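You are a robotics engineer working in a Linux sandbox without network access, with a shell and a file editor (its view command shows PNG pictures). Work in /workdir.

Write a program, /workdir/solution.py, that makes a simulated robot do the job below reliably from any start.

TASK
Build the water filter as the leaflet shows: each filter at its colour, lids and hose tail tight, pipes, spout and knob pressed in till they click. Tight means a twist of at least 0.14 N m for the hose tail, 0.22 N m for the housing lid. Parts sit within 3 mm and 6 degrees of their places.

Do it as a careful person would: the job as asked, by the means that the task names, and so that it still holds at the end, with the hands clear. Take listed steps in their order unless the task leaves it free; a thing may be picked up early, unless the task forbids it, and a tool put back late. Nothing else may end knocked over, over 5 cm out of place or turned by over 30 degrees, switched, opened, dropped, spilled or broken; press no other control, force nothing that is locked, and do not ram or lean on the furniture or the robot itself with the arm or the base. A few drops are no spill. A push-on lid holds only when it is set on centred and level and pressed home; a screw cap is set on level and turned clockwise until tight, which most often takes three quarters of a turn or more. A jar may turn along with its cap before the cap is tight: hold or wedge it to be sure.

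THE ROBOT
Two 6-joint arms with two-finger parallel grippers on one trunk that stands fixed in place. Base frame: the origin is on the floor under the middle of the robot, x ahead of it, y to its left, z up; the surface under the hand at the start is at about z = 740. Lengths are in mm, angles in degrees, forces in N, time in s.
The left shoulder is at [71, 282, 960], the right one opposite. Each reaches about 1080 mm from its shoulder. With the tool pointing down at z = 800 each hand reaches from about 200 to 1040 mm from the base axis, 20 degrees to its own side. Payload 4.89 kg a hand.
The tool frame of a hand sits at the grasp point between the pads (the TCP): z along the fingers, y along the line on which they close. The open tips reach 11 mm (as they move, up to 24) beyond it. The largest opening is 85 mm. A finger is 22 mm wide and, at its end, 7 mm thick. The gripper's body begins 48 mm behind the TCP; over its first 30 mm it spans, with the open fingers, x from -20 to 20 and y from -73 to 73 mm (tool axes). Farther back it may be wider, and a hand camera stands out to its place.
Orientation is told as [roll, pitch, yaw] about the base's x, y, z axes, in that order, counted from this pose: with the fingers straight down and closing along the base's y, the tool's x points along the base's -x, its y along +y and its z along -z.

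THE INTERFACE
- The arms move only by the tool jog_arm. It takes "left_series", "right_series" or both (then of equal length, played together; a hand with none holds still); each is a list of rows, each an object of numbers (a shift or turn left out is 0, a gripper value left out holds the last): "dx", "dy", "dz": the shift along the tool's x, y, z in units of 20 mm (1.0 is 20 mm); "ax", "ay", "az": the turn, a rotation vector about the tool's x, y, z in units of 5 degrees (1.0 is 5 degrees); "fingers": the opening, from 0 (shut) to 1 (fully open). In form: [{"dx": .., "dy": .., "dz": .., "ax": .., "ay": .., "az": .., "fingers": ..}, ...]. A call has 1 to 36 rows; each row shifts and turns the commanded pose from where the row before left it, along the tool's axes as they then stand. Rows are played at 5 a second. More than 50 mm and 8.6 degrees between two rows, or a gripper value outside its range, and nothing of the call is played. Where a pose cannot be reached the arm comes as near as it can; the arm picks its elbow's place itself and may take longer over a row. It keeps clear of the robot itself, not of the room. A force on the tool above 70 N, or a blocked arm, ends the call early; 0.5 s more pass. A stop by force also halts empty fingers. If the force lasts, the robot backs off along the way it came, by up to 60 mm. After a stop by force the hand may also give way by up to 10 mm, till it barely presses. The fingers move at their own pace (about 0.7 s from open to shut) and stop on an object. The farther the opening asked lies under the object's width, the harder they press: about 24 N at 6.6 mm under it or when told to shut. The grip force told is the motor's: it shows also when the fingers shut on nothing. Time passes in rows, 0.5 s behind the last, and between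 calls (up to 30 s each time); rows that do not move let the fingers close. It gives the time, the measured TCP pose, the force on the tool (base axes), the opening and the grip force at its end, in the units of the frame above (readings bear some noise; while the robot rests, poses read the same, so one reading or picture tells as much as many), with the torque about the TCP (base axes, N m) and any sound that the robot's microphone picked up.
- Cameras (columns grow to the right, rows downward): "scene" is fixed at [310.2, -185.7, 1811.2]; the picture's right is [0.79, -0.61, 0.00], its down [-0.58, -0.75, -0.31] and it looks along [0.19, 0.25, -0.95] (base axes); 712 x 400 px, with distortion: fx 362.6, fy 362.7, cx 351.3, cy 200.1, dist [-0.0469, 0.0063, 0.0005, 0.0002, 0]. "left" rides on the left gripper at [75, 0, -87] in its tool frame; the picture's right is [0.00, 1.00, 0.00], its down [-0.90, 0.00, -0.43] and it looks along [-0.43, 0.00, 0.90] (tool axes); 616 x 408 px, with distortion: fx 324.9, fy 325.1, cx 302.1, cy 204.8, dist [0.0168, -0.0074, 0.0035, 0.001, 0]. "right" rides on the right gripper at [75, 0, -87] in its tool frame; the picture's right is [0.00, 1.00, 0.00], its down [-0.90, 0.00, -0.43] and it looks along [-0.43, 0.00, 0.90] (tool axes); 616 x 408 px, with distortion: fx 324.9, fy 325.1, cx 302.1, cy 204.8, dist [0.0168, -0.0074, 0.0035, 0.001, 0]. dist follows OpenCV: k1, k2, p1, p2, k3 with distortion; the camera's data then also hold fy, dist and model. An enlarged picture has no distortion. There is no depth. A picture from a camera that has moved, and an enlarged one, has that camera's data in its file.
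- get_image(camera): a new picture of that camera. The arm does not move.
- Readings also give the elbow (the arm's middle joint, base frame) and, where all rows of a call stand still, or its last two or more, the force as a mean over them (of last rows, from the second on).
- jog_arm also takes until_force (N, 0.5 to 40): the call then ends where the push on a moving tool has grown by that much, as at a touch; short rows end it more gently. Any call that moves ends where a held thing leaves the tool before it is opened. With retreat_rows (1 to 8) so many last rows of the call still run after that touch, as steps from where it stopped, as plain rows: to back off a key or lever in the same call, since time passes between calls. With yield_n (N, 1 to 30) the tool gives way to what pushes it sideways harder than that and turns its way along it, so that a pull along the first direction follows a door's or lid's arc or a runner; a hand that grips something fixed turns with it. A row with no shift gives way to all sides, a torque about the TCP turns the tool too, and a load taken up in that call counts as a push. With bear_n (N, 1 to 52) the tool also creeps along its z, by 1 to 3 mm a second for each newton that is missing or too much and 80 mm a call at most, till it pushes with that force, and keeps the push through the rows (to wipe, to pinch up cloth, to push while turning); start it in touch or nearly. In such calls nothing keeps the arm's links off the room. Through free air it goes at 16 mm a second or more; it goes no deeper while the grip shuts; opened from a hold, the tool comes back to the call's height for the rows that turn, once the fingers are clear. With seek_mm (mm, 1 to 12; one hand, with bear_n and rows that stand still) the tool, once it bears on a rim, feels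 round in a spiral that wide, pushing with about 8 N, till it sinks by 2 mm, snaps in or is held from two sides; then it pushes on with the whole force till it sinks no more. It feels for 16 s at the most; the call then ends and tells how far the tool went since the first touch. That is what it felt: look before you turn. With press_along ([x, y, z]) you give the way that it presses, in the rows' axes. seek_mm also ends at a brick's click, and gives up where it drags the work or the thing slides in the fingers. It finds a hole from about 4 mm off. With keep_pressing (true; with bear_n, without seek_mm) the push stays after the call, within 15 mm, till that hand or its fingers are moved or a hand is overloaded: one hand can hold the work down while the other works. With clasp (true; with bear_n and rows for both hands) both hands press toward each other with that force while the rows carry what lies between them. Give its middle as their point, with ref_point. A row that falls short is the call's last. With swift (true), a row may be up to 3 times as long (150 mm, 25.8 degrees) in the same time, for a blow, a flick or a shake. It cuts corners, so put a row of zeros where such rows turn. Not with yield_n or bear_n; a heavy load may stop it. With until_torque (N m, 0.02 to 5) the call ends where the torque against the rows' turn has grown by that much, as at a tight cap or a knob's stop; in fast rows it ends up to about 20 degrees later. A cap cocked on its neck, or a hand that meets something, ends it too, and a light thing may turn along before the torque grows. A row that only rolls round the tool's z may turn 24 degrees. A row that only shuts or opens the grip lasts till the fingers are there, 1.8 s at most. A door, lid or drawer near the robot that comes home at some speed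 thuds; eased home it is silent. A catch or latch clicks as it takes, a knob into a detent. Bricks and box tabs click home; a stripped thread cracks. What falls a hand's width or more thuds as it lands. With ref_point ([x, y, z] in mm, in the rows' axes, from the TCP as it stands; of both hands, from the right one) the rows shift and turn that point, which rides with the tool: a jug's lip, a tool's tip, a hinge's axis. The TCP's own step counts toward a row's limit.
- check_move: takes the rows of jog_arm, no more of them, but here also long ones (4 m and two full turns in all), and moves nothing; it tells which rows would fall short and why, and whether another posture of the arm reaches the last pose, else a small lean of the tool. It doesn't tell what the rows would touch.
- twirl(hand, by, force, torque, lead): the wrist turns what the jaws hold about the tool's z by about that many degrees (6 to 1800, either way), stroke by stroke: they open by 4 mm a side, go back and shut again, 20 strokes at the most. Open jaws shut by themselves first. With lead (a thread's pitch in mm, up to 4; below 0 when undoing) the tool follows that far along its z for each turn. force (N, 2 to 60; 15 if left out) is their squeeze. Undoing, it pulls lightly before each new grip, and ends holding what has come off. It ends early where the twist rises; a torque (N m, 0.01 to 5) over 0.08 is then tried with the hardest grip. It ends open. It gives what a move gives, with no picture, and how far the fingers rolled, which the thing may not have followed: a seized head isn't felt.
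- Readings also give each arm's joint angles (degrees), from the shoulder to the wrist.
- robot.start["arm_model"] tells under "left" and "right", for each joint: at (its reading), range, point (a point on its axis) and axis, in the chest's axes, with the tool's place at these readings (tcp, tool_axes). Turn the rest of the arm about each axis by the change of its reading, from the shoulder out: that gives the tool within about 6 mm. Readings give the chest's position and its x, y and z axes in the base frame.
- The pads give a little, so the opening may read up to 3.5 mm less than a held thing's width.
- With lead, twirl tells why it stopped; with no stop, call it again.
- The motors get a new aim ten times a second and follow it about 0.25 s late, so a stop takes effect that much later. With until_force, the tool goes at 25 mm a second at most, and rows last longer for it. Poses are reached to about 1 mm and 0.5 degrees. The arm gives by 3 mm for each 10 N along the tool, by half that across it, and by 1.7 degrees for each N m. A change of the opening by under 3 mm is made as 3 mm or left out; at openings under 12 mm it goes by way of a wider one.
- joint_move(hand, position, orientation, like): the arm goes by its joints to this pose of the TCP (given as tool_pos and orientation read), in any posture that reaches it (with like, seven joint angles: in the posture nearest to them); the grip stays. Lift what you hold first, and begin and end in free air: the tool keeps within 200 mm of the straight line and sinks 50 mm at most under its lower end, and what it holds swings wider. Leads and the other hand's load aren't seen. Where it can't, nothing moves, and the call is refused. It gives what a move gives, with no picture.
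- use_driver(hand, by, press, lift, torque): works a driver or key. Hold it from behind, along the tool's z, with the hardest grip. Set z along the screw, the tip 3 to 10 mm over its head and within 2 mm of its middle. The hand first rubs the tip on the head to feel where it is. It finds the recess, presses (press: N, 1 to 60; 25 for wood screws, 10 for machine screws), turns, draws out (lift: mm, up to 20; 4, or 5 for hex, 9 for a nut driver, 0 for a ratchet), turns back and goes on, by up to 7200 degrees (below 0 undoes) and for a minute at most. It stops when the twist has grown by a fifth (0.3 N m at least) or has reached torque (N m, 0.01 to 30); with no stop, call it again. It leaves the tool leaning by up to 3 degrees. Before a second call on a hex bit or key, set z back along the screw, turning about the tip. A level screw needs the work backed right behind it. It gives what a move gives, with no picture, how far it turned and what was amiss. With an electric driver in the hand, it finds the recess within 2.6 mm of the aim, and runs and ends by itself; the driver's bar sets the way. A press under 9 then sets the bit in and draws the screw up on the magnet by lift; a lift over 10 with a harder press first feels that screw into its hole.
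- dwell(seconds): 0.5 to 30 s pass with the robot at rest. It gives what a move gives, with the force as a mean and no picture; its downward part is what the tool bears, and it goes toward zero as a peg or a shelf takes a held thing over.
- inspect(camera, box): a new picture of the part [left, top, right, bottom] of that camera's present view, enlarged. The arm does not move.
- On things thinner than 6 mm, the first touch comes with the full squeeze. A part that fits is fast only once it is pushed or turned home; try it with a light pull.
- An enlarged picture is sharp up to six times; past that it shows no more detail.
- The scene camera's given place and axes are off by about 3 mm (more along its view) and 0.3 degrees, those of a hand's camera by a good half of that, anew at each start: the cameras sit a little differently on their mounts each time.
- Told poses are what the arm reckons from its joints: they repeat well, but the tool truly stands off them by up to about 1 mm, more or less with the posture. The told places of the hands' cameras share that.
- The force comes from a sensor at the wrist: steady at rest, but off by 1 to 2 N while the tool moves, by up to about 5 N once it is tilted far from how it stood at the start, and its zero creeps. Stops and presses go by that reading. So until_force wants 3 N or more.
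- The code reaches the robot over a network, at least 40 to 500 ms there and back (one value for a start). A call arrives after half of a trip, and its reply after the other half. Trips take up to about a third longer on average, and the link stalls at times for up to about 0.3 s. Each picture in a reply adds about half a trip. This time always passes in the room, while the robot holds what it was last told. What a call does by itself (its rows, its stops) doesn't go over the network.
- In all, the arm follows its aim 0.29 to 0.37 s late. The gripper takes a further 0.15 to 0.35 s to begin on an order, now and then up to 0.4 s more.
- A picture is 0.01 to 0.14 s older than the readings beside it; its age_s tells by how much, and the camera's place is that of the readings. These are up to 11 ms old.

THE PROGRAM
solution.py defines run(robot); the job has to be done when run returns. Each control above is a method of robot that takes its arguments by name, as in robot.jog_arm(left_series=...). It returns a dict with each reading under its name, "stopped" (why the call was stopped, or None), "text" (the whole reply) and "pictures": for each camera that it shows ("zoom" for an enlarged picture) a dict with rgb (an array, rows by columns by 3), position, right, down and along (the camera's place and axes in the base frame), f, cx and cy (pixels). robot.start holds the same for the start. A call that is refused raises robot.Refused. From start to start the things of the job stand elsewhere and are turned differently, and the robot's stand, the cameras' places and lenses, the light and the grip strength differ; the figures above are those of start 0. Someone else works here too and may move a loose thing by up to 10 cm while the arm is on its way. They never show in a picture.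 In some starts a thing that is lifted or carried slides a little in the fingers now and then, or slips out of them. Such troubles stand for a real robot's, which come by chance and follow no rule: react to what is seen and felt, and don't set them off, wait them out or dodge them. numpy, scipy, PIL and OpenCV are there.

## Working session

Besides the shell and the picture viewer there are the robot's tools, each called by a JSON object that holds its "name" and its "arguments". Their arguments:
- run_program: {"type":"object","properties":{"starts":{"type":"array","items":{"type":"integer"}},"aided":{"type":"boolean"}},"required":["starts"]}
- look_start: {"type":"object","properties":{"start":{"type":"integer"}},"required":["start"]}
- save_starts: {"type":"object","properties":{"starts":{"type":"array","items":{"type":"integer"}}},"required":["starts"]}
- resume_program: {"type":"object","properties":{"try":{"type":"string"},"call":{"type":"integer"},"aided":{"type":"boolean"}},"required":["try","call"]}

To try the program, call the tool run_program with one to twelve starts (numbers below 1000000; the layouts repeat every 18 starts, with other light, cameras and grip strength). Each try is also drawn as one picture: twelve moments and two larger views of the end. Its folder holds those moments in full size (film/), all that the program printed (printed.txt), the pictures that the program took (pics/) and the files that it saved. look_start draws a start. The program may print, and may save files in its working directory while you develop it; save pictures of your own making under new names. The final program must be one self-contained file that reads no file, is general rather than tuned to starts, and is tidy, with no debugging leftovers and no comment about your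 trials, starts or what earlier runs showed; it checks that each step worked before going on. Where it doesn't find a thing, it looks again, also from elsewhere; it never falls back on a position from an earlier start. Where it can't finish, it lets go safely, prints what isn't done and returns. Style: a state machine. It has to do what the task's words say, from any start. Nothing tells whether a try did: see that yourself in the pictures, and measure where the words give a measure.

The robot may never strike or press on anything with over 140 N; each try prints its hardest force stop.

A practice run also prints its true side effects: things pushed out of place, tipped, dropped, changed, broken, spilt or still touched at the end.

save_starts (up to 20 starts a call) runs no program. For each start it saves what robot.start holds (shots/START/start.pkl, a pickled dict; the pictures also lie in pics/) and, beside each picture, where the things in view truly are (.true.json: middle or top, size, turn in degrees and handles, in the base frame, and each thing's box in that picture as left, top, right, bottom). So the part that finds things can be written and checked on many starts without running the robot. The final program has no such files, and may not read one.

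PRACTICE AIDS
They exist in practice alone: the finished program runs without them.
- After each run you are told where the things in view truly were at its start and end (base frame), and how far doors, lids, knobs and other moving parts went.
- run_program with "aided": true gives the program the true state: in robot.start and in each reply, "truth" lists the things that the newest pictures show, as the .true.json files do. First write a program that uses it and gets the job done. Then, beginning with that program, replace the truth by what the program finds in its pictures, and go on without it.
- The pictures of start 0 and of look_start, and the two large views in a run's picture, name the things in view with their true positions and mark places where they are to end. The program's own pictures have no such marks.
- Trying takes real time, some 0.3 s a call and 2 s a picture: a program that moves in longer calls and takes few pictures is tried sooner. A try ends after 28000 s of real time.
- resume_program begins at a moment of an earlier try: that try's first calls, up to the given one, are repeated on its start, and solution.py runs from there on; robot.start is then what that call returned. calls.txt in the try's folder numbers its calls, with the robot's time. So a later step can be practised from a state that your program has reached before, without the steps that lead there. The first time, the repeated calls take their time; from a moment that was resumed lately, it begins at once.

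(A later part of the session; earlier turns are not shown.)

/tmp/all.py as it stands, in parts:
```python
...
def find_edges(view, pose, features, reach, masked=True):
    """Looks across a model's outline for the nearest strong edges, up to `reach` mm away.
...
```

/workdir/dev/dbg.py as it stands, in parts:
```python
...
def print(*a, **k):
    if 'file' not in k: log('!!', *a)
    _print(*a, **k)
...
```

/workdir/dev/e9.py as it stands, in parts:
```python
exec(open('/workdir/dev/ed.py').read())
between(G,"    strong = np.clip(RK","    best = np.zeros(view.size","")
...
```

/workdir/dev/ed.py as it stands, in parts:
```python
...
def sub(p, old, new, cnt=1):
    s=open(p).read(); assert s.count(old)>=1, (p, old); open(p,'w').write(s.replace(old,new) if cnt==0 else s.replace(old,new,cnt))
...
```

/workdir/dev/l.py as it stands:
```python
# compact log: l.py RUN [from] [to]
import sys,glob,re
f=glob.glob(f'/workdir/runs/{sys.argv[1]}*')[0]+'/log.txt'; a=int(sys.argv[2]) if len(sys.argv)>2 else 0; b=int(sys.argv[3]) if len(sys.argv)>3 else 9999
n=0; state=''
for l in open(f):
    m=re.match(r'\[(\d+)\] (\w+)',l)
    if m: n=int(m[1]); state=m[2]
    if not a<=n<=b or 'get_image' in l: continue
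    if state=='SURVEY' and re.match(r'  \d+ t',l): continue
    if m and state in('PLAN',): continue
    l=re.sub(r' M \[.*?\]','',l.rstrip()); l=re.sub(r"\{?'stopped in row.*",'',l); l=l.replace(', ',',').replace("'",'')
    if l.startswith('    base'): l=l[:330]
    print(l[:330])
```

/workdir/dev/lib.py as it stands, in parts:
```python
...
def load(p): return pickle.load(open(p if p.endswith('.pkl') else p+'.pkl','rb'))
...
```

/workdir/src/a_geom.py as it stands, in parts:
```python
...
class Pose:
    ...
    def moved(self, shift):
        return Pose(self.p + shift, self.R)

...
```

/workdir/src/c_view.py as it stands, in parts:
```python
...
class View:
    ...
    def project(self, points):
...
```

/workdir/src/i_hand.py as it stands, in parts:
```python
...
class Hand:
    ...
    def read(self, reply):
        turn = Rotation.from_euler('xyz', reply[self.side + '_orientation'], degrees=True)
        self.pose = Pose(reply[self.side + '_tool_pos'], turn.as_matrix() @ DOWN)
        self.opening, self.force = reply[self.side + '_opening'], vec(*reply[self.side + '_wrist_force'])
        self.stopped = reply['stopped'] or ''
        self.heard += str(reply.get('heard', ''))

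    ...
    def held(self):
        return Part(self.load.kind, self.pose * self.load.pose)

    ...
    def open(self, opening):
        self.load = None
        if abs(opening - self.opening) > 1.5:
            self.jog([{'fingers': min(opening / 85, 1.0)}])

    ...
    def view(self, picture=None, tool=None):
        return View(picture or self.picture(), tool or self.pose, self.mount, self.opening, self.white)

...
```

```bash
cd /workdir && cat dev/w6.py; echo ------; cat dev/inject.py; echo ------; cat dev/dbg.py; echo -----; cat dev/ed.py; ls runs | tail -8; ls dev/held.pkl -la; nproc
```

```text
exec(open('/workdir/dev/dv.py').read())
import collections
out=pickle.load(open('/workdir/dev/held.pkl','rb'))
S=np.arange(-12,25,1.0)
def curve(view,kind,pose,down,cap):
    r=[]
    for s in S:
        p=pose.moved(down*s)
        points,pixels,normal,contrast=find_edges(view,p,[kind.silhouette],0.7)
        at=view.project(p(points))
        motion=np.abs(((view.project(p(points)+down)-at)*normal).sum(1))
        r.append([(np.clip(contrast/c,0,1)*motion).sum()/(motion.sum()+1e-6) for c in cap])
    return np.array(r)
res=[]
for k,o in enumerate(out):
    if o['kind'] not in ('housing',) and k%3: continue
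    v=getv(None,o['f']); h=v.job.hand; pose=h.held.pose.raised(-o['off'][2]); y=h.pose.R[:,1]
    down=unit(-EZ+y*y[2])
    res.append((o,curve(v,h.load.kind,pose,down,(0.03,0.06,0.12))))
pickle.dump(res,open('/workdir/dev/curves.pkl','wb'))
------
import random
_carry = Job.carry
def carry(self):
    hand, move = self.hand, self.move
    rng = random.Random(SEED * 100000 + self.robot.n * 1000 + int(self.bench.base.p[0] * 37) % 1000)
    if move.undoing or self.attempts > 2 or rng.random() > DROPS.get(move.part.kind.name, OTHER):
        return _carry(self)
    real = hand.follow
    def part_way(poses, **o):
        k = rng.randint(0, len(poses))
        if k: real(poses[:k])
    hand.follow = part_way
    try: self.travel(hand, self.bring(move.lookout))
    except Trouble: pass
    del hand.follow
    log('    DROP', move.part.kind.name, 'at', r1(self.bench.base.inv()(hand.pose.p)))
    hand.open(min(85, hand.opening + 8))
    raise Trouble(f'(injected) the {move.part.kind.name} slipped out of the fingers')
Job.carry = carry
_find = find_parts
def find_parts(*a):
    import time; t = time.process_time(); r = _find(*a); log(f'    find_parts {time.process_time() - t:.1f}s'); return r
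_fallen = spot_fallen
def spot_fallen(views, base, kind, *a):
    pose, rated = _fallen(views, base, kind, *a); log(f'    fallen {kind.name} {rated:.2f}', r1(base.inv()(pose(kind.middle))), f'tilt {pose.tilt:.0f}', versus(JOB, Part(kind, pose))); return pose, rated
------


# ================= development wrapper
import pickle, os, base64, io, traceback
LOG = open('log.txt', 'w')
def log(*a): print(*a, file=LOG, flush=True)
r1 = lambda v: np.round(np.array(v, float), 1).tolist()
KINDS = {k.name: k for k in (*FILTERS, LID, KNOB, TAIL, SEAL, CUP, HOUSING, PIPE, SPOUT)}
TN = {'housing': 'filter housing', 'lid': 'housing lid', 'knob': 'flow knob', 'seal': 'housing seal'}
class Proxy:
    def __init__(s, robot, n=0): s.r, s.start, s.Refused, s.n, s.truth, s.job = robot, robot.start, robot.Refused, n, [], None
    def __getattr__(s, name):
        def call(**kw):
            try: rep = getattr(s.r, name)(**kw)
            except s.Refused as e: log('  REFUSED', name, e); raise
            s.n += 1
            if rep.get('truth'): s.truth = rep['truth']
            if name in ('get_image', 'inspect'):
                h = [h for h in s.job.hands if h.side == kw['camera']][0]
                pic = list(rep['pictures'].values())[0]
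                pickle.dump(dict(pic=pic, tool=(h.pose.p, h.pose.R), mount=(h.mount.p, h.mount.R), white=h.white, opening=h.opening, truth=rep.get('truth'),
                                 job=dumps(s.job), state=s.job.now), open(f'v{s.n:03d}.pkl', 'wb'))
                log(f'  {s.n} {name} {h.side}')
            elif 'left_tool_pos' in rep:
                h = kw.get('hand') or ('left' if 'left_series' in kw else 'right')
                o = {k: v for k, v in kw.items() if 'series' not in k and k != 'hand'}
                ex = {k: v for k, v in rep.items() if not k.startswith(('left', 'right', 'chest')) and k not in ('text', 'time', 'pictures', 'truth', 'stopped')}
                log(f"  {s.n} t{rep['time']} {h[0]} {name if name != 'jog_arm' else len(kw[h + '_series'])} {o or ''}", rep[h + '_tool_pos'], rep[h + '_orientation'], 'F', rep[h + '_wrist_force'], 'M', rep[h + '_moment'],
                    'op', rep[h + '_opening'], rep[h + '_finger_force'] or '', (rep['stopped'] or '').replace('the force on the tool changed by as much as was asked', 'TOUCH').split('; the commanded')[0].replace('stopped in ', '').replace(f' ({h} hand)', ''), ex or '')
            return rep
        return call
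class Pk(pickle.Pickler):
    def persistent_id(s, o):
        if isinstance(o, Kind): return ('kind', o.name)
        if isinstance(o, Proxy): return ('robot', 0)
        if isinstance(o, type) and o.__name__ in ('Pose', 'Hand', 'Job', 'Bench', 'Part', 'Step', 'Move', 'Kinematics'): return ('class', o.__name__)
def dumps(o):
    f = io.BytesIO(); Pk(f, 2).dump(o); return f.getvalue()
def loads(b, robot=None):
    class Up(pickle.Unpickler):
        def persistent_load(s, k): return KINDS[k[1]] if k[0] == 'kind' else robot if k[0] == 'robot' else globals()[k[1]]
    return Up(io.BytesIO(b)).load()
def versus(job, part):
    tt = [t for t in job.robot.truth if t['name'] == TN.get(part.kind.name, part.kind.name)]
    if not tt: return ''
    t = min(tt, key=lambda t: np.linalg.norm(part.middle - t['centre']))
    return f"err {r1(part.middle - t['centre'])} tilt {part.pose.tilt:.1f}/{t.get('tilt')}"
def spy(name, after):
    f = getattr(Job, name, None)
    if f:
        def g(self, *a, **k):
            before = (self.hand.load, self.bench.base); r = f(self, *a, **k); log('   ', name, *after(self, r, *before)); return r
        g.__name__ = name; setattr(Job, name, g)
def rel(a, b): d = b.inv() * a; return f'{r1(d.p)} {r1(rotvec(d.R))}'
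spy('gauge', lambda j, r, load, base: (np.round(r, 2), 'vs nominal', rel(j.hand.load.pose, j.move.grasp.inv()), versus(j, j.hand.held)))
spy('find_seat', lambda j, r, load, base: (np.round(r, 2), rel(j.bench.base, base), r1(j.bench.base.p), round(j.bench.base.yaw, 2)))
_sight = sight
def sight(view, base, part, *a):
    pose, score = _sight(view, base, part, *a); log(f'    sight {score:.2f}', rel(pose, part.pose), versus(JOB, Part(part.kind, pose))); return pose, score
_seated = seated
def seated(view, kind, seat):
    pose, share = _seated(view, kind, seat)
    log(f'    check {share:.2f}', r1(pose.p - seat.p), round(pose.tilt, 1), versus(JOB, Part(kind, pose)), '| goal', versus(JOB, Part(kind, seat))); return pose, share
_advance = Job.advance
def advance(self, state):
    self.now = state.__name__; m = self.move
    extra = ''
    if self.now == 'approach': extra = f'{m.part.kind.name} {m.hand.side} spin {m.spin} lean {m.lean} cost {m.cost:.1f} drop {m.drop} {"seat" if m.step else "aside"} from {r1(m.part.middle)} to {r1(m.goal.p)}'
    if self.hand.load and m: extra = f'gap {self.gap():.1f} off {r1((self.hand.held.pose.p - m.goal.p)[:2])}'
    log(f'[{self.robot.n}] {self.now.upper()} {extra}')
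    pickle.dump((self.robot.n, self.now, dumps(self)), open(f's{self.robot.n:03d}_{self.now}.pkl', 'wb'))
    nxt = _advance(self, state)
    if self.now == 'survey':
        log('    base', r1(self.bench.base.p), round(self.bench.base.yaw, 2), [(p.kind.name[:4], *np.round(self.bench.base.inv()(p.middle)[:2]).astype(int).tolist(), round(p.pose.tilt)) for p in self.bench.loose])
    if STOP and STOP(self, nxt): return None
    return nxt
Job.advance = advance
Job.step = property(lambda j: next((s for k, s in enumerate(j.bench.steps) if not s.done and (ONLY is None or k in ONLY)), None))
_print = print
def print(*a, **k):
    if 'file' not in k: log('!!', *a)
    _print(*a, **k)
ONLY = RESUME = STOP = None
def run(robot):
    global JOB
    if RESUME:
        n, now, b = pickle.loads(base64.b64decode(RESUME)); proxy = Proxy(robot, n); JOB = proxy.job = loads(b, proxy)
        state = getattr(JOB, now)
        while state: state = JOB.advance(state)
    else:
        proxy = Proxy(robot); JOB = proxy.job = Job(proxy); JOB.run()
    print('undone', [k for k, s in enumerate(JOB.bench.steps) if not s.done])
-----
import os; os.chdir('/workdir')
def sub(p, old, new, cnt=1):
    s=open(p).read(); assert s.count(old)>=1, (p, old); open(p,'w').write(s.replace(old,new) if cnt==0 else s.replace(old,new,cnt))
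def between(p, a, b, new):
    s=open(p).read(); i=s.index(a); j=s.index(b,i); open(p,'w').write(s[:i]+new+s[j:])
A,B,C,D,E,F,G,R,H,J,K=['src/'+f for f in sorted(os.listdir('src')) if f.endswith('.py')]
029_start409
029_start410
029_start411
030_start401
030_start403
030_start404
030_start405
030_start409
-rw-r--r-- 1 agent agent 279319 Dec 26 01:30 dev/held.pkl
2
```

```bash
cd /workdir && grep -n "!!" runs/030_start401/log.txt | head -20; python3 dev/l.py 030_start401 140 185 | cut -c1-230
```

```text
178:!! Trouble: the right hand did not arrive: it fell short.
182:!! Trouble: the right hand did not arrive: it fell short.
272:!! Trouble: no housing is in sight and in reach.
295:!! Trouble: no housing is in sight and in reach.
316:!! Trouble: no housing is in sight and in reach.
337:!! Trouble: no housing is in sight and in reach.
358:!! Trouble: no housing is in sight and in reach.
379:!! Trouble: no housing is in sight and in reach.
400:!! Trouble: no housing is in sight and in reach.
421:!! Trouble: no housing is in sight and in reach.
442:!! Trouble: no housing is in sight and in reach.
463:!! Trouble: no housing is in sight and in reach.
484:!! Trouble: no housing is in sight and in reach.
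505:!! Trouble: no housing is in sight and in reach.
527:!! undone [5, 6, 7, 8, 9, 10, 11, 12, 13, 14, 15, 16, 17, 18]
[143] CARRY gap 19.0 off [-192.4,256.5]
  144 t350.3 l 20  [581.0,104.9,874.8] [0.2,0.3,-30.2] F [-0.8,-0.9,-0.6] op 55.5 27.5
[144] AIM gap 23.1 off [0.2,0.0]
    gauge 0.45 vs nominal [-0.6,0.2,-1.0] [0.1,0.3,-0.0] err [-0.4,0.3,0.1] tilt 0.6/0
    find_seat 1.0 [0.2,0.3,0.1] [0.0,0.0,0.1] [581.0,20.5,774.0] 0.01
  146 t351.4 l 1  [580.9,105.2,874.1] [0.0,-0.1,-29.7] F [-0.8,-0.5,-0.7] op 55.5 28.2
[146] LOWER gap 22.4 off [-0.6,-0.2]
  147 t354.4 l 11 {until_force: 5} [581.4,104.8,851.7] [0.3,-0.3,-30.1] F [-1.3,-1.2,1.4] op 55.5 27.4 row 11: TOUCH 
[147] RELEASE gap 0.0 off [0.4,-0.3]
  148 t355.6 l 1  [581.4,104.8,851.7] [0.3,-0.3,-30.1] F [-0.9,-0.9,0.3] op 69.5
  149 t357.3 l 5  [580.8,105.3,921.7] [0.3,-0.3,-30.1] F [-1.3,-1.2,-0.3] op 69.5 0.1
[149] CHECK
    check 0.34 [0.1,-0.1,0.7] 0.7 err [-0.5,-0.3,0.7] tilt 0.7/0 | goal err [-0.0,-0.5,-0.0] tilt 0.0/0
[150] APPROACH housing left spin 315 lean 0 cost 0.0 drop 0.0 seat from [667.2,401.8,802.4] to [581.0,20.5,760.0]
  151 t361.0 l 9  [667.2,401.9,910.0] [-0.2,0.1,15.2] F [-1.1,-1.5,-0.1] op 69.5 0.1
    sight 0.85 [-0.7,0.3,-0.0] [0.0,0.0,0.7] err [-0.4,0.4,0.3] tilt 0.0/0
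[152] GRASP
  153 t362.1 l 1  [666.8,401.3,896.3] [-0.2,-0.1,15.6] F [-1.8,-1.2,0.3] op 69.5
  154 t365.2 l 12 {until_force: 6} [667.0,401.6,841.1] [0.3,0.1,15.7] F [-1.6,-0.7,0.6] op 69.5
  155 t367.4 l 1  [667.0,401.5,841.2] [0.3,0.1,15.7] F [-1.5,-0.7,0.1] op 53.6 27.7
  156 t368.7 l 3  [666.7,401.3,871.0] [0.3,0.1,15.7] F [-0.8,-0.6,-1.0] op 53.6 27.9
    gauge 0.55 vs nominal [-0.3,-0.0,-0.4] [-0.2,-0.0,0.0] err [0.3,0.3,-0.2] tilt 0.2/0
[157] CARRY gap 19.9 off [85.3,380.9]
  158 t374.7 l 25  [582.1,20.1,874.2] [0.2,0.0,-44.9] F [-1.0,-0.7,-0.6] op 54.0 27.9
[158] AIM gap 23.1 off [1.0,-0.2]
    gauge 0.41 vs nominal [-2.5,2.0,-0.9] [1.2,1.6,0.0] err [-0.9,1.1,4.5] tilt 2.0/0
    find_seat 0.98 [-0.1,0.2,-0.0] [0.0,0.0,-0.0] [580.9,20.8,774.0] -0.01
  160 t375.8 l 1  [581.5,20.8,874.9] [0.4,-1.7,-44.9] F [-1.2,-1.2,-0.5] op 54.0 27.9
[160] LOWER gap 23.2 off [0.4,0.6]
  161 t378.2 l 11 {until_force: 5} [581.0,20.4,856.9] [0.3,-2.1,-44.9] F [-0.5,-0.6,1.2] op 54.0 27.6 row 10: TOUCH 
  162 t395.6 l 3 {bear_n: 8,seek_mm: 4,press_along: [0.03664370870655629,-0.005232447325535667,0.9993146952322953]} [580.4,18.3,853.1] [1.2,-2.4,-45.1] F [4.6,3.9,5.4] op 53.6 27.9  {the left tool went since the first touch: [-0.5
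[162] RELEASE gap 1.4 off [1.0,-1.8]
  163 t396.5 l 1  [580.6,18.5,853.1] [1.0,-2.3,-45.0] F [4.2,3.3,1.1] op 53.6 28.0
  164 t398.2 l 1  [580.5,18.5,853.1] [1.1,-2.3,-45.1] F [-0.7,-1.2,0.1] op 69.9 0.1
  165 t399.9 l 5  [577.0,19.0,922.0] [0.2,-2.2,-45.0] F [-1.1,-1.2,0.1] op 70.3 0.1
[165] CHECK
    check 0.32 [0.1,-0.1,1.0] 0.8 err [-0.7,0.7,0.9] tilt 0.8/0 | goal err [-0.1,0.8,-0.0] tilt 0.0/0
[166] DISLODGE
!! Trouble: no housing is in sight and in reach.
[166] RECOVER
  167 t401.6 l 1  [577.0,18.9,922.0] [0.2,-2.2,-45.0] F [-1.0,-1.0,0.1] op 84.4 0.1
  168 t403.3 l 5  [575.0,21.5,992.2] [0.2,-2.2,-45.0] F [-1.1,-0.5,-0.8] op 84.4
[168] SURVEY
    base [580.7,20.3,773.8] -0.08 [(sedi,-42,252,0),(carb,-134,252,0),(mine,-108,-150,0),(lid,-182,-362,0),(lid,-70,-350,0),(lid,-82,-263,0),(seal,-165,-272,0),(seal,-165,-188,0),(seal,-150,165,0),(link,30,-241,1),(link,30,-332,1)
[183] DISLODGE
!! Trouble: no housing is in sight and in reach.
[183] RECOVER
[183] SURVEY
    base [580.7,20.3,774.0] -0.04 [(sedi,-42,252,0),(carb,-134,252,0),(mine,-108,-150,0),(lid,-181,-362,0),(lid,-82,-263,0),(lid,-70,-350,0),(seal,-165,-272,0),(seal,-165,-188,0),(seal,-150,165,0),(link,30,-287,1),(link,30,-241,1)
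```

```bash
cd /workdir && cat src/g_spot.py
```

```text
# ---------------------------------------------------------------- finding loose parts

SEARCH_AREA = (-255, 300), (-616, 628)
BASE_BODY = box_points((-65, 65), (-187.5, 167.5), (BOARD, 0))
RACK_BODY = box_points((38, 71), (-400, -220), (BOARD, 22))
LEDGES = [box_points((-300, 350), (-640, -598), (TABLE,))]      # straight edges that look like tubes
LEDGES += [box_points((x - 6, x + 6), BOARD_AREA[1], (TABLE, BOARD)) for x in BOARD_AREA[0]]
LEDGES += [box_points(BOARD_AREA[0], (y - 6, y + 6), (TABLE, BOARD)) for y in BOARD_AREA[1]]
RAIL_SITES = [(-165, -188), (-165, -272), (-150, 165)]
RAIL_TOP = BOARD + 8.75
VOXEL = 4.0
SURE, FAINT = 0.75, 0.65        # the least rating of a part that counts as found, and of a fallen one


def ramp(x, zero, one):
    return np.clip((x - zero) / (one - zero), 0, 1)


def beyond(points, area):
    """By how much points lie outside a rectangle, along x and y."""
    low, high = np.transpose(area)
    return points[..., :2] - np.clip(points[..., :2], low, high)


def within(points, area):
    return ~beyond(points, area).any(-1)


def floor_height(points, kind=None):
    """Height of what lies under points of the base's frame."""
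    z = np.where(within(points, BOARD_AREA), BOARD, TABLE)
    z = np.where(within(points, ((-65, 65), (-187, 167))), 0.0, z)
    for x, y in RAIL_SITES if kind is SEAL else ():
        z = np.where(within(points, ((x - 16, x + 16), (y - 12, y + 12))), RAIL_TOP, z)
    return z


def ridges(view, radii):
    """For each pixel, from 0 to 1, how much it looks like the middle of a rod with one of these radii in pixels."""
    slopes = [cv2.Sobel(cv2.GaussianBlur(view.log, (0, 0), 0.6), -1, *order) / 8 for order in ((1, 0), (0, 1))]
    best = np.zeros(view.size[::-1], np.float32)
    for angle in range(0, 180, 15):
        (x, y, _), line = bearing(angle), np.zeros((9, 9), np.float32)
        cv2.line(line, (round(4 - 4 * y), round(4 + 4 * x)), (round(4 + 4 * y), round(4 - 4 * x)), 1.0)
        across, along = (np.linalg.norm(a * slopes[0] + b * slopes[1], axis=2) for a, b in ((x, y), (-y, x)))
        edge = cv2.filter2D(np.clip((across - along) / 0.08, -1, 1).astype(np.float32), -1, line / line.sum())
        for radius in radii:
            sides = [ndimage.shift(edge, (r * y, r * x), order=1) for r in (-radius, radius)]
            best = np.maximum(best, np.minimum(*sides))
    return best


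def evidence(view, base, colour):
    """For each pixel, from 0 to 1, how well it agrees with a part's colour."""
    red, green, blue = cv2.split(cv2.GaussianBlur(view.log, (0, 0), 0.7))
    a, b = red - green, green - blue
    neutral = np.abs(a) + np.abs(b)
    if colour == 'rod':
        radii = 4.3 * view.f[0] / (view.camera.p[2] - base.p[2] + vec(50, -70))
        return ridges(view, radii) * ramp(neutral, 0.7, 0.35).astype(np.float32)
    if colour in ('clear', 'grey'):
        wood = view.fill([base(rectangle(*BOARD_AREA, BOARD))]) > view.fill([base(BASE_BODY)])
        if colour == 'clear':
            return np.where(wood, ramp(a + b, 0.48, 0.3), ramp(a + b, -0.03, -0.11)).astype(np.float32)
        return (ramp(neutral, 0.25, 0.1) * ramp(green, -1.3, -1) * ramp(a + b, -0.12, -0.05)
                * np.where(wood, 1, ramp(green, -0.3, -0.5))).astype(np.float32)
    return {'yellow': lambda: ramp(b, 0.47, 0.65) * ramp(a, 0.55, 0.45),
            'green': lambda: ramp(a, -0.2, -0.4) * ramp(b, 0.1, 0.25),
            'red': lambda: ramp(a, 0.5, 0.68) * ramp(b - a / 2, 0.15, 0.05),
            'orange': lambda: ramp(a, 0.35, 0.46) * ramp(b, 0.2, 0.3) * ramp(b, 0.8, 0.65),
            'blue': lambda: ramp(a + b, -0.25, -0.45) * ramp(b, -0.12, -0.25),
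            'black': lambda: ramp(green, -0.8, -1.0) * ramp(neutral, 0.4, 0.25)}[colour]()


def agreement(views, maps, kind, pose, shifts=np.zeros((1, 3)), outline=None):
    """How well the colour fills a part's outline and ends at it, for the pose moved by each shift."""
    total, count = np.zeros((2, 2, len(shifts)))
    centre = pose.moved(shifts.mean(0))
    for view, colour in zip(views, maps):
        if not view.inside(view.project(centre(kind.middle)), -20):
            continue
        eye = centre.inv()(view.camera.p)
        points, along, out = (outline or kind.silhouette).edges(eye)
        if not len(points):
            continue
        points, along, out = (a[::len(points) // 40 + 1] for a in (points, along, out))
        normal = np.cross(along, points - eye)
        normal *= np.sign((normal * out).sum(1, keepdims=True)) / np.linalg.norm(normal, axis=1, keepdims=True)
        thin = isinstance(kind.silhouette, Tube)
        inner = points - out if thin else np.r_[points - 3 * normal, (points + kind.middle)[::2] / 2]
        for k, probes in enumerate((inner, points + 4 * normal)):
            pixels = view.project(pose(probes) + shifts[:, None])
            weight = view.shows(pixels) * view.scale(centre.p) / len(probes)
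            total[k] += (sample(colour, pixels) * weight).sum(1)
            count[k] += weight.sum(1)
    return (total[0] / (count[0] + 0.08)) - 0.8 * (total[1] + 0.03) / (count[1] + 0.06)


def settle(views, base, kind, pose, reaches):
    """Fits a resting part; it may be tipped only where it lies across an edge."""
    middle = pose(kind.middle)
    feet = base.inv()(np.r_[middle + circle(kind.radius, 0, 8), pose([(0, 0, 0), (0, 0, kind.height)])])
    level = np.ptp(floor_height(feet)) == 0
    start = [pose]
    if not level and pose.tilt < 45 and kind.height < 2 * kind.radius:
        over = base.R[:, :2] @ beyond(base.inv()(middle), np.add(BOARD_AREA, (kind.radius / 2, -kind.radius / 2)))
        if over.any() and pose.tilt < 5:
            tipped = Pose(middle * (1, 1, 0) + EZ * (base.p[2] + BOARD - 2), rot(np.cross(EZ, unit(over)), 17) @ pose.R)
            start.append(tipped.moved((middle - tipped(kind.middle)) * (1, 1, 0)))
    fits = []
    for guess in start:
        give = 0.1 if level or guess.tilt < 1 else 4
        sigma = 6, 6, 0.6 + give / 2, give, give, 12 * (guess.tilt > 45 or kind.symmetry > 15)
        fits.append(fit(views, kind.outline, guess, sigma, reaches, Pose(middle)))
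    return max(fits, key=lambda found: found[1])


def righted(views, kind, pose):
    """The pose or the same turned over, whichever has the part's holes at the end that shows them."""
    end, depths = math.copysign(1, pose.z[2]), []
    face = pose(np.vstack([circle(share * kind.radius, kind.height * (end > 0), int(60 * share) + 1)
                           for share in np.arange(0.05, 0.62, 0.08)]))
    for view in views if kind.holes else ():
        pixels = view.project(face)
        if end * unit(view.camera.p - face[0]) @ pose.z > 0.7 and view.shows(pixels).all():
            light = sample(view.log, pixels).mean(1)
            depths.append(np.median(light) - np.percentile(light, 4))
    if depths and (np.median(depths) > 0.3) != (end == kind.holes):
        return pose * about(kind.middle, rot(EX, 180))
    return pose


def spot(views, base, kind, wanted):
    """Searches the views for up to `wanted` parts of a kind that rest on a level face."""
    maps = [evidence(view, base, kind.colour) for view in views]
    to_base, guesses = base.inv(), []
    for way in range(3):
        rests = [Pose(R=base.R) * rest for rest in kind.rests() if round(rest.tilt / 90) == way]
        if not rests:
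            continue
        cells = np.zeros((220, 320), np.uint8)
        for view, colour in zip(views, maps):
            scale = view.f[0] / (view.camera.p[2] - base.p[2])
            thick = not isinstance(kind.silhouette, Tube)
            body = cv2.blur(colour * (view.hidden == 0), (int(scale * (10 if thick else 56)) + 1,) * 2)
            pixels = np.argwhere(body[::2, ::2] > (0.6 if thick else 0.07))[:, ::-1] * 2
            if len(pixels):
                points = to_base(view.on_plane(pixels, base.p[2] + BOARD + rests[0](kind.middle)[2]))
                keep = within(points, SEARCH_AREA)
                cells[tuple(np.round((points[keep, :2] + (400, 640)) / 4).astype(int).T)] = 1
        labels, count = ndimage.label(cv2.dilate(cells, np.ones((2, 2), np.uint8)))
        for number in range(1, count + 1):
            seeds = np.argwhere(labels == number) * 4.0 - (400, 640)
            if kind.radius > 18 and kind is not SEAL:
                seeds = seeds[seeds.sum(1) % 8 == 0]
            if not 4 < len(seeds) < 3000:
                continue
            seeds = base(np.c_[seeds, floor_height(seeds, kind)])
            for rest in rests:
                scores = agreement(views, maps, kind, rest, seeds)
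                best = np.argsort(-scores)
                for _ in range(wanted):
                    if len(best) and scores[best[0]] > 0.25:
                        guesses.append((scores[best[0]], rest.moved(seeds[best[0]])))
                        best = best[np.linalg.norm(seeds[best] - seeds[best[0]], axis=1) > 1.6 * kind.radius]
    guesses.sort(key=lambda guess: -guess[0])
    found = []
    while guesses and len(found) < wanted:
        first = guesses[0][1](kind.middle)
        close = [np.linalg.norm(pose(kind.middle) - first) < 0.8 * kind.size for _, pose in guesses]
        rivals = {}
        for (score, pose), is_close in zip(guesses, close):
            if is_close and score > guesses[0][0] - 0.25:
                side = 45 < pose.tilt < 135 and pose.z @ guesses[0][1].z > 0
                rivals.setdefault((round(pose.tilt / 90), side), pose)
        rated = []
        for (way, _), pose in rivals.items():
            pose, share = settle(views, base, kind, pose, (5, 4, 3, 2, 1.5))
            rated.append((rating(views, maps, kind, pose, share) - (0, 0.02, 0.1)[way], pose))
        score, pose = max(rated, key=lambda entry: entry[0])
        if score > SURE:
            found.append((pose, score))
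            views = [view.without([pose(body) for body in kind.bodies]) for view in views]
        else:
            pose = guesses[0][1]
        guesses = [(s, p) for s, p in guesses
                   if np.linalg.norm(p(kind.middle) - pose(kind.middle)) > 1.6 * kind.radius and
                   np.linalg.norm(p(kind.middle) - first) > 1.0]
    return found


def rating(views, maps, kind, pose, share):
    """How sure it is that a part is there, from its colour and the share of its outline that was found."""
    fill = agreement(views, maps, kind, pose)[0]
    if kind not in TUBES:
        return fill + share / 2
    return 0.68 * ((fill + min(fill, agreement(views, maps, kind, pose, outline=kind.hook)[0])) / 2 + share)


def climb(support, kind, count):
    """Poses at which a part's shape best fills a volume, found by random steps from random beginnings."""
    if isinstance(kind.silhouette, Tube):
        points = kind.silhouette.points[::5]
        weights = 1 + 0.7 * (points[:, 0] < -1) * (kind in TUBES)
    else:
        out = kind.skin - kind.middle
        out /= np.linalg.norm(out, axis=1, keepdims=True)
        points, weights = np.r_[kind.skin - 4 * out, kind.skin + 8 * out], np.repeat((1, -0.7), len(out))
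    apply = lambda R, v: np.einsum('nij,nj->ni', R, v)

    def rate(p, R):
        cells = (np.einsum('nij,kj->ink', R, points) + p.T[..., None]) / VOXEL
        return ndimage.map_coordinates(support, cells, order=1) @ weights

    dice, pivot = np.random.default_rng(0), EZ * kind.middle[2]
    peaks = np.argwhere(support > 0.1)
    if len(peaks) < 5:
        return []
    odds = support[tuple(peaks.T)].astype(float) ** 3
    R = Rotation.random(100000, random_state=0).as_matrix()
    p = dice.choice(peaks, len(R), p=odds / odds.sum()) * VOXEL - apply(R, dice.choice(points[weights > 0], len(R)))
    score = np.concatenate([rate(*batch) for batch in zip(np.split(p, 50), np.split(R, 50))])
    for size in np.geomspace(3000, 150, 250).astype(int):
        keep = np.argsort(-score)[:size]
        p, R, score = p[keep], R[keep], score[keep]
        turn, shift = dice.normal(0, 1, (2, size, 3)) * dice.choice((0.5, 1, 2.5, 6), (size, 1))
        leap = dice.random(size) < 0.35
        turn[leap], shift[leap] = dice.normal(0, 1, (2, leap.sum(), 1)) * [[120 * EZ], [20 * EZ]]
        turn = Rotation.from_rotvec(turn, degrees=True).as_matrix()
        turn[leap & (dice.random(size) < 0.3)] *= (1, -1, -1)
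        q, S = p + apply(R, pivot + shift - turn @ pivot), R @ turn
        new = rate(q, S)
        better = new > score
        p[better], R[better], score[better] = q[better], S[better], new[better]
    poses, marks = [], points if kind in TUBES else vec(-30, 30)[:, None] * EZ + pivot
    for k in np.argsort(-score):
        pose = Pose(p[k], R[k])
        if all(np.linalg.norm(pose(marks) - other(marks), axis=1).mean() > 10 for other in poses):
            poses.append(pose)
    return poses[:count]


def laid_flat(base, kind, pose):
    """The nearest pose in which a bent tube lies flat on what is under its middle."""
    middle, normal = pose(kind.middle), pose.R[:, 1]
    pose = about(middle, rot(swing(normal, EZ * math.copysign(1, normal[2])))) * pose
    return pose.at_height(base.p[2] + floor_height(base.inv()(middle)) + kind.lying[0])


def spot_fallen(views, base, kind, others, guesses):
    """Searches the views for a part that may rest at any angle, on or against others. Gives its pose and rating."""
    maps = [evidence(view, base, kind.colour) for view in views]
    ledges = [base(ledge) for ledge in LEDGES if kind in TUBES]

    def without_others(view, colour):
        """Blanks out the other parts: wholly if they have the colour sought, else but for what lies over them."""
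        view, spared = view.without(ledges), cv2.dilate(colour, np.ones((5, 5))) > 0.5
        for part in others:
            alike = part.kind.colour == kind.colour or cv2.mean(colour, view.fill(part.bodies))[0] > 0.6
            view = view.without(part.bodies, 0 if alike else spared)
        return view

    views = [without_others(view, colour) for view, colour in zip(views, maps)]
    corner, far = np.transpose([*SEARCH_AREA, (TABLE, 200 if kind in TUBES else 160)])
    grid = np.indices(((far - corner) / VOXEL).astype(int), np.int16).transpose(1, 2, 3, 0)
    blurred = [cv2.GaussianBlur(colour, (0, 0), 0.9) for colour in maps]

    def filled(cells):
        """How well all the views agree that the colour is at these places."""
        total, count, points = 0, 1, base(cells)
        for view, colour in zip(views, blurred):
            pixels = view.project(points)
            seen = view.shows(pixels)
            total, count = total + sample(colour, pixels) * seen, count + seen
        leaflet = within(cells, ((150 if kind in TUBES else 200, FAR), (-400, 340)))
        return (total / count * (cells[..., 2] > floor_height(cells) - 6) * ~leaflet) ** 1.5

    support = np.stack([filled(layer * VOXEL + corner) for layer in grid])
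    poses = [base * pose.moved(corner) for pose in climb(support, kind, 4)]
    if kind not in TUBES:
        poses = [pose * about(kind.middle, rot(EZ, roll) @ rot(EX, flip)) for pose in poses[:2] for flip in (0, 180)
                 for roll in ((0, 30, 60) if kind is HOUSING else (0,))]

    def refine(pose, give=1.0):
        sigma = 4, 4, 5 * give, 7 * give, 7 * give, 7
        pose, share = fit(views, kind.outline, pose, sigma, (6, 4, 3, 2, 1.5, 1.2), Pose(pose(kind.middle)))
        return pose, rating(views, maps, kind, pose, share) + 0.04 * (give < 1)

    rated, dice = [refine(pose) for pose in poses + guesses], np.random.default_rng(0)
    for turn in range(28 if kind in TUBES else 20):
        best = max(rated, key=lambda entry: entry[1])[0]
        if turn < 20:
            nudge = rot(dice.normal(0, 900 / kind.size, 3).clip(-15, 15))
            rated.append(refine(best * about(dice.choice(kind.skin), nudge)))
        else:
            rated.append(refine(laid_flat(base, kind, best).moved(dice.normal(0, 6, 3) * (1, 1, 0)), 0.1))
    pose, rated = max(rated, key=lambda entry: entry[1])
    return pose * about(kind.middle, rot(EX, 180 * (kind is SEAL and pose.tilt > 90))), rated


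def sight(view, base, part):
    """Looks closely at a loose part. Gives its pose and how sure that is."""
    kind = part.kind
    pose, share = settle([view], base, kind, part.pose, (5, 3, 2, 1.5, 1))
    return righted([view], kind, pose), rating([view], [evidence(view, base, kind.colour)], kind, pose, share)


def seated(view, kind, seat):
    """Fits a part that was put in its seat. A seal may hang askew there, and the filter hides its far side."""
    guesses, sigma = [seat], (0.6, 0.6, 6, 2, 2, 0)
    if kind is SEAL:
        view, sigma = view.without([seat(drum((21.5, 12), (21.5, 24)))]), (1, 1, 3, 5, 5, 0)
        guesses += [Pose(seat.p + 7 * EZ, rot(bearing(a), 16) @ seat.R) for a in range(0, 360, 60)]
    fits = [fit([view], kind.outline, guess, sigma, (5, 4, 2.5, 1.5, 1)) for guess in guesses]
    pose, share = max(fits, key=lambda found: found[1])
    return righted([view], kind, pose), share


def spot_racked(views, base, kind, wanted):
    """Looks for up to `wanted` bent tubes that stand in their holes of the rack."""
    above, found = Tube(None, np.r_[[EZ * 45], kind.silhouette.line[1:]], kind.silhouette.radius), []
    for hole in RACK_HOLES[3:] if kind is SPOUT else RACK_HOLES[:3]:
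        guess = base * Pose(hole, rot(EY, -0.7))
        pose, share = fit(views, [above], guess, (0.3, 0.3, 0.2, 0.15, 0.05, 2), (4, 3, 2, 1.2), Pose(guess(EZ * 22)))
        if share > 0.35:
            found.append((pose, share + 0.5))
    return sorted(found, key=lambda entry: -entry[1])[:wanted]


def find_parts(views, base, steps, upset=None):
    """Searches the views for a loose part for each open step; one of the kind `upset` may have fallen.

    Gives the parts found, and the guesses at fallen parts that deserve a closer look."""
    built = [Part(step.kind, base * step.seat) for step in steps if step.done]
    wanted = [step.kind for step in steps if not step.done]
    fixed = [base(label(y, -2)) for y in STATIONS] + [base(drum((7, 0), (7, 13), centre=c)) for c in (STUD, SHAFT)]
    views = [view.without(fixed) for view in views]
    kinds = [kind for kind in (*FILTERS, LID, KNOB, TAIL, SEAL, CUP, HOUSING, *TUBES) if kind in wanted]
    ratings, suspects = {}, []
    for kind in kinds:
        rest = [view.without([body for part in built + list(ratings) if kind not in TUBES or part.kind not in TUBES
                              for body in part.bodies]) for view in views]
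        for pose, rated in (spot_racked if kind in TUBES else spot)(rest, base, kind, wanted.count(kind)):
            ratings[Part(kind, pose)] = rated
    for kind in kinds:
        own = [part for part in ratings if part.kind is kind]
        weakest = min(own, key=ratings.get) if len(own) == wanted.count(kind) else None
        if kind is upset or not weakest:
            seats = [base * step.seat for step in steps if step.kind is kind and not step.done]
            others = built + [part for part in ratings if part is not weakest]
            pose, rated = spot_fallen(views, base, kind, others, seats)
            if rated > (ratings[weakest] + 0.08 if weakest else FAINT):
                ratings.pop(weakest, None)
                ratings[Part(kind, pose)] = rated
            if not weakest and 0.55 < rated < 1:
                suspects.append(Part(kind, pose))
    return [Part(part.kind, righted(views, part.kind, part.pose)) for part in ratings], suspects


def read_labels(view, base):
    """The filters in the order that the colours of the base's labels ask for."""
    pixels = [view.project(base(trace(label(y, 4), 2)[0])) for y in STATIONS]
    match = {kind: [sample(evidence(view, base, kind.colour), spots).mean() for spots in pixels] for kind in FILTERS}
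    return max(itertools.permutations(FILTERS), key=lambda order: sum(match[kind][k] for k, kind in enumerate(order)))
```

```bash
cd /workdir && sed -n 160,215p runs/030_start401/log.txt | cut -c1-250
```

```text
[97] CHECK 
  98 get_image right
    check 0.93 [0.2, -0.2, -0.9] 0.7 err [0.0, 0.3, -1.1] tilt 0.7/0 | goal err [-0.4, 0.4, -0.1] tilt 0.0/0
[98] PLAN 
[98] APPROACH housing right spin 315 lean 0 cost 0.0 drop 0.0 seat from [359.2, 172.4, 802.5] to [580.6, 105.4, 760.4]
  99 t256.7 r 1  [621.0, 161.9, 871.2] [-0.4, -1.0, 35.2] F [1.3, -0.7, -1.0] M [0.09, 0.17, -0.01] op 69.5   
  100 t259.2 r 9  [359.4, 172.5, 910.6] [-0.1, -0.2, 46.0] F [1.3, -0.7, 0.1] M [0.09, 0.18, -0.03] op 69.5 0.1  
  101 get_image right
    sight 1.09 [-0.3, -0.6, -0.0] [0.0, -0.0, -0.3] err [-0.1, 0.1, 0.5] tilt 0.0/0
[101] GRASP 
  102 t260.3 r 1  [359.8, 171.9, 896.5] [0.0, 0.4, 45.5] F [0.6, -0.1, -0.7] M [0.0, 0.08, -0.01] op 69.5 0.1  
  103 t263.4 r 12 {'until_force': 6} [360.3, 172.3, 841.4] [-0.1, -0.1, 46.0] F [0.4, 0.0, 0.7] M [0.0, 0.06, 0.0] op 69.5   
  104 t265.4 r 1  [360.3, 172.4, 841.5] [-0.1, -0.1, 46.0] F [0.6, -0.4, 0.2] M [0.04, 0.08, 0.0] op 53.6 27.6  
  105 t266.7 r 3  [359.8, 171.9, 871.1] [-0.1, -0.1, 46.0] F [0.1, -0.4, -1.2] M [0.06, 0.02, -0.01] op 53.6 28.1  
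  106 get_image right
    gauge 0.81 vs nominal [-0.3, 0.5, -0.7] [0.0, -0.1, 0.0] err [-0.5, -0.5, -0.3] tilt 0.2/0
[106] CARRY gap 19.4 off [-221.0, 66.2]
  107 t270.6 r 15  [581.2, 106.6, 883.1] [0.5, -0.5, 45.2] F [-0.5, 0.2, 16.8] M [0.21, 0.14, -0.01] op 53.2 27.7  
!! Trouble: the right hand did not arrive: it fell short.
[107] RECOVER gap 31.4 off [0.1, 2.0]
[107] CARRY gap 41.2 off [220.9, -64.8]
  108 t274.1 r 14  [360.1, 173.0, 863.3] [-0.5, 0.3, 45.5] F [0.3, 0.5, -0.2] M [-0.07, 0.03, -0.02] op 53.2 27.5  
!! Trouble: the right hand did not arrive: it fell short.
[108] RECOVER gap 21.5 off [-0.0, -0.4]
  109 t275.2 r 7 {'until_force': 5} [360.3, 173.0, 861.2] [-0.5, 0.3, 45.5] F [0.7, 0.0, -0.1] M [-0.01, 0.11, -0.02] op 52.8 26.7 row 3: TOUCH {'stopped in row 3 (right hand)': "the force on the tool changed by as much as was asked; the commanded po
  110 t276.6 r 1  [360.1, 172.9, 861.9] [-0.5, 0.3, 45.5] F [0.7, 0.0, -0.5] M [0.01, 0.11, -0.02] op 67.3   
  111 t278.3 r 5  [359.4, 173.5, 932.3] [-0.5, 0.3, 45.5] F [1.7, -0.7, 0.0] M [0.1, 0.25, -0.03] op 67.3 0.1  {'heard': 'thud, thud'}
[111] SURVEY 
  112 t279.7 r 1  [359.7, 173.4, 932.3] [-0.5, 0.3, 45.5] F [1.3, -0.8, -0.1] M [0.12, 0.19, -0.02] op 85.1   
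  113 t282.2 r 9  [388.0, -87.1, 1090.0] [0.0, 0.2, -0.2] F [0.2, 0.1, 0.2] M [0.0, 0.04, -0.01] op 85.1 0.2  
  114 get_image right
  115 t284.5 r 7  [515.0, -257.1, 1090.1] [0.0, 0.2, -0.1] F [0.2, -0.6, -0.1] M [0.08, 0.02, -0.02] op 85.1   
  116 get_image right
  117 t286.6 r 6  [388.7, -327.0, 1090.3] [-0.1, -0.5, -0.1] F [1.4, 0.1, 0.9] M [-0.02, 0.2, -0.03] op 85.1 0.1  
  118 get_image right
  119 t288.4 r 5  [329.5, -400.5, 1099.6] [0.1, 0.0, 0.3] F [0.2, 0.5, -0.4] M [-0.07, 0.02, -0.03] op 85.1   
  120 t291.4 l 11  [243.4, 65.4, 1090.6] [0.1, 0.1, 0.0] F [-0.8, -0.7, 0.2] M [0.09, -0.11, -0.01] op 85.1   
  121 get_image left
  122 t294.1 l 9  [553.9, 103.4, 1090.2] [0.0, 0.1, 0.0] F [-1.2, -0.5, 0.0] M [0.06, -0.17, -0.01] op 85.1   
  123 get_image left
  124 t296.6 l 7  [388.2, 193.3, 1089.9] [-0.1, -0.1, 0.1] F [-0.8, -0.7, 0.3] M [0.1, -0.12, -0.02] op 85.1 0.1  
  125 get_image left
  126 t298.0 l 3  [383.6, 194.8, 1090.8] [-0.1, -0.1, 0.1] F [-0.8, -0.9, 0.4] M [0.13, -0.11, -0.02] op 85.1   
  127 get_image left
  128 t300.3 l 7  [163.8, 196.0, 1090.4] [0.1, 0.1, -0.3] F [0.0, -1.1, 0.4] M [0.16, 0.01, -0.01] op 85.1   
  129 get_image left
  130 t302.3 l 6  [242.5, 325.5, 1090.7] [-0.2, -0.2, 0.2] F [-1.3, -1.2, -0.6] M [0.17, -0.21, 0.0] op 85.1 0.1  
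  131 get_image left
  132 t305.2 l 10  [575.0, 441.8, 1088.9] [0.1, 0.4, -0.1] F [-1.0, -0.9, -0.2] M [0.13, -0.16, -0.01] op 85.1   
  133 get_image left
  134 t307.4 l 7  [388.3, 473.1, 1090.6] [0.1, -0.1, -0.1] F [-0.6, -1.1, 0.0] M [0.17, -0.09, -0.01] op 85.1 0.1  
  135 get_image left
    base [580.8, 20.2, 773.8] -0.05 [('sedi', -42, 252, 0), ('carb', -134, 252, 0), ('mine', -107, -149, 0), ('lid', -181, -362, 0), ('lid', -82, -263, 0), ('lid', -70, -350, 0), ('seal', -165, -188, 0), ('seal', -165, -272, 0), ('seal', -150, 165, 0
[135] PLAN 
[135] APPROACH housing left spin 330 lean 0 cost 0.0 drop 0.0 seat from [388.4, 362.5, 802.3] to [580.9, 105.2, 759.8]
  136 t335.8 l 1  [388.3, 473.1, 1090.6] [0.1, 0.0, -0.1] F [-0.9, -1.5, 0.3] M [0.22, -0.14, -0.02] op 70.3 0.1  
```

```bash
cd /workdir && rm -rf src_029 && cp -r src src_029 && cat > dev/e1.py <<'EOF'
exec(open('/workdir/dev/ed.py').read())
sub(G, '''def seated(view, kind, seat):''', '''def slid(view, part, down):
    """The pose of a held part after a slide along `down`, if its outline clearly shows better so."""
    slides, merits = np.arange(-24, 25), []
    for slide in slides:
        pose = part.pose.moved(down * slide)
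        points, _, normal, contrast = find_edges(view, pose, [part.kind.silhouette], 0.7)
        motion = np.abs(((view.project(pose(points) + down) - view.project(pose(points))) * normal).sum(1))
        merits.append(np.clip(contrast / 0.06, 0, 1) @ motion / (motion.sum() + 1e-6))
    clear = max(merits) > np.max(merits, where=np.abs(slides) <= 2, initial=0) + 0.1
    return part.pose.moved(down * slides[np.argmax(merits)] * clear)


def seated(view, kind, seat):''')
EOF
python3 dev/e1.py; cat dev/lib.py | head -20; python3 - <<'EOF'
import pickle
o=pickle.load(open('/workdir/dev/held.pkl','rb')); print(len(o), o[0])
EOF
```

```text
import pickle,glob,sys,os,json
for f in sorted(glob.glob('/workdir/src/*.py')): exec(compile(open(f).read(),f,'exec'))
np.set_printoptions(suppress=True,linewidth=200)
def load(p): return pickle.load(open(p if p.endswith('.pkl') else p+'.pkl','rb'))
def save(img,name='v'): cv2.imwrite(f'/workdir/dev/{name}.png', np.clip(img,0,255).astype(np.uint8)[:,:,::-1] if img.ndim==3 else np.clip(img,0,255).astype(np.uint8))
def tile(ims,cols):
    h=max(i.shape[0] for i in ims); w=max(i.shape[1] for i in ims)
    W=np.zeros((h*((len(ims)+cols-1)//cols),w*cols,3),np.float32)
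    for k,i in enumerate(ims):
        if i.ndim==2: i=np.dstack([i]*3)
        W[(k//cols)*h:(k//cols)*h+i.shape[0],(k%cols)*w:(k%cols)*w+i.shape[1]]=i
    return W
def ortho(v,z,x0,x1,y0,y1,res):
    X,Y=np.meshgrid(np.arange(x1,x0,-res),np.arange(y1,y0,-res),indexing='ij')
    uv=v.project(np.dstack([X,Y,np.full_like(X,z)]))
    return sample(v.rgb,uv)*v.inside(uv)[...,None]
def dots(im,uv,col=(0,255,255),k=1):
    for u in (uv+.5)*k-.5:
        if 0<=u[0]<im.shape[1]-1 and 0<=u[1]<im.shape[0]-1: im[int(round(u[1])),int(round(u[0]))]=col
def overlay(v,pose,features,im=None,col=(0,255,255),k=1):
1563 {'f': '/workdir/runs/017_start235/v028.pkl', 'kind': 'drip cup', 'st': 'GRASP', 'centre': array([ 463., -186.,  793.]), 'tilt': 0, 'off': array([ 1.13121092,  0.28839685, -2.60667338]), 'lean': 0}
```

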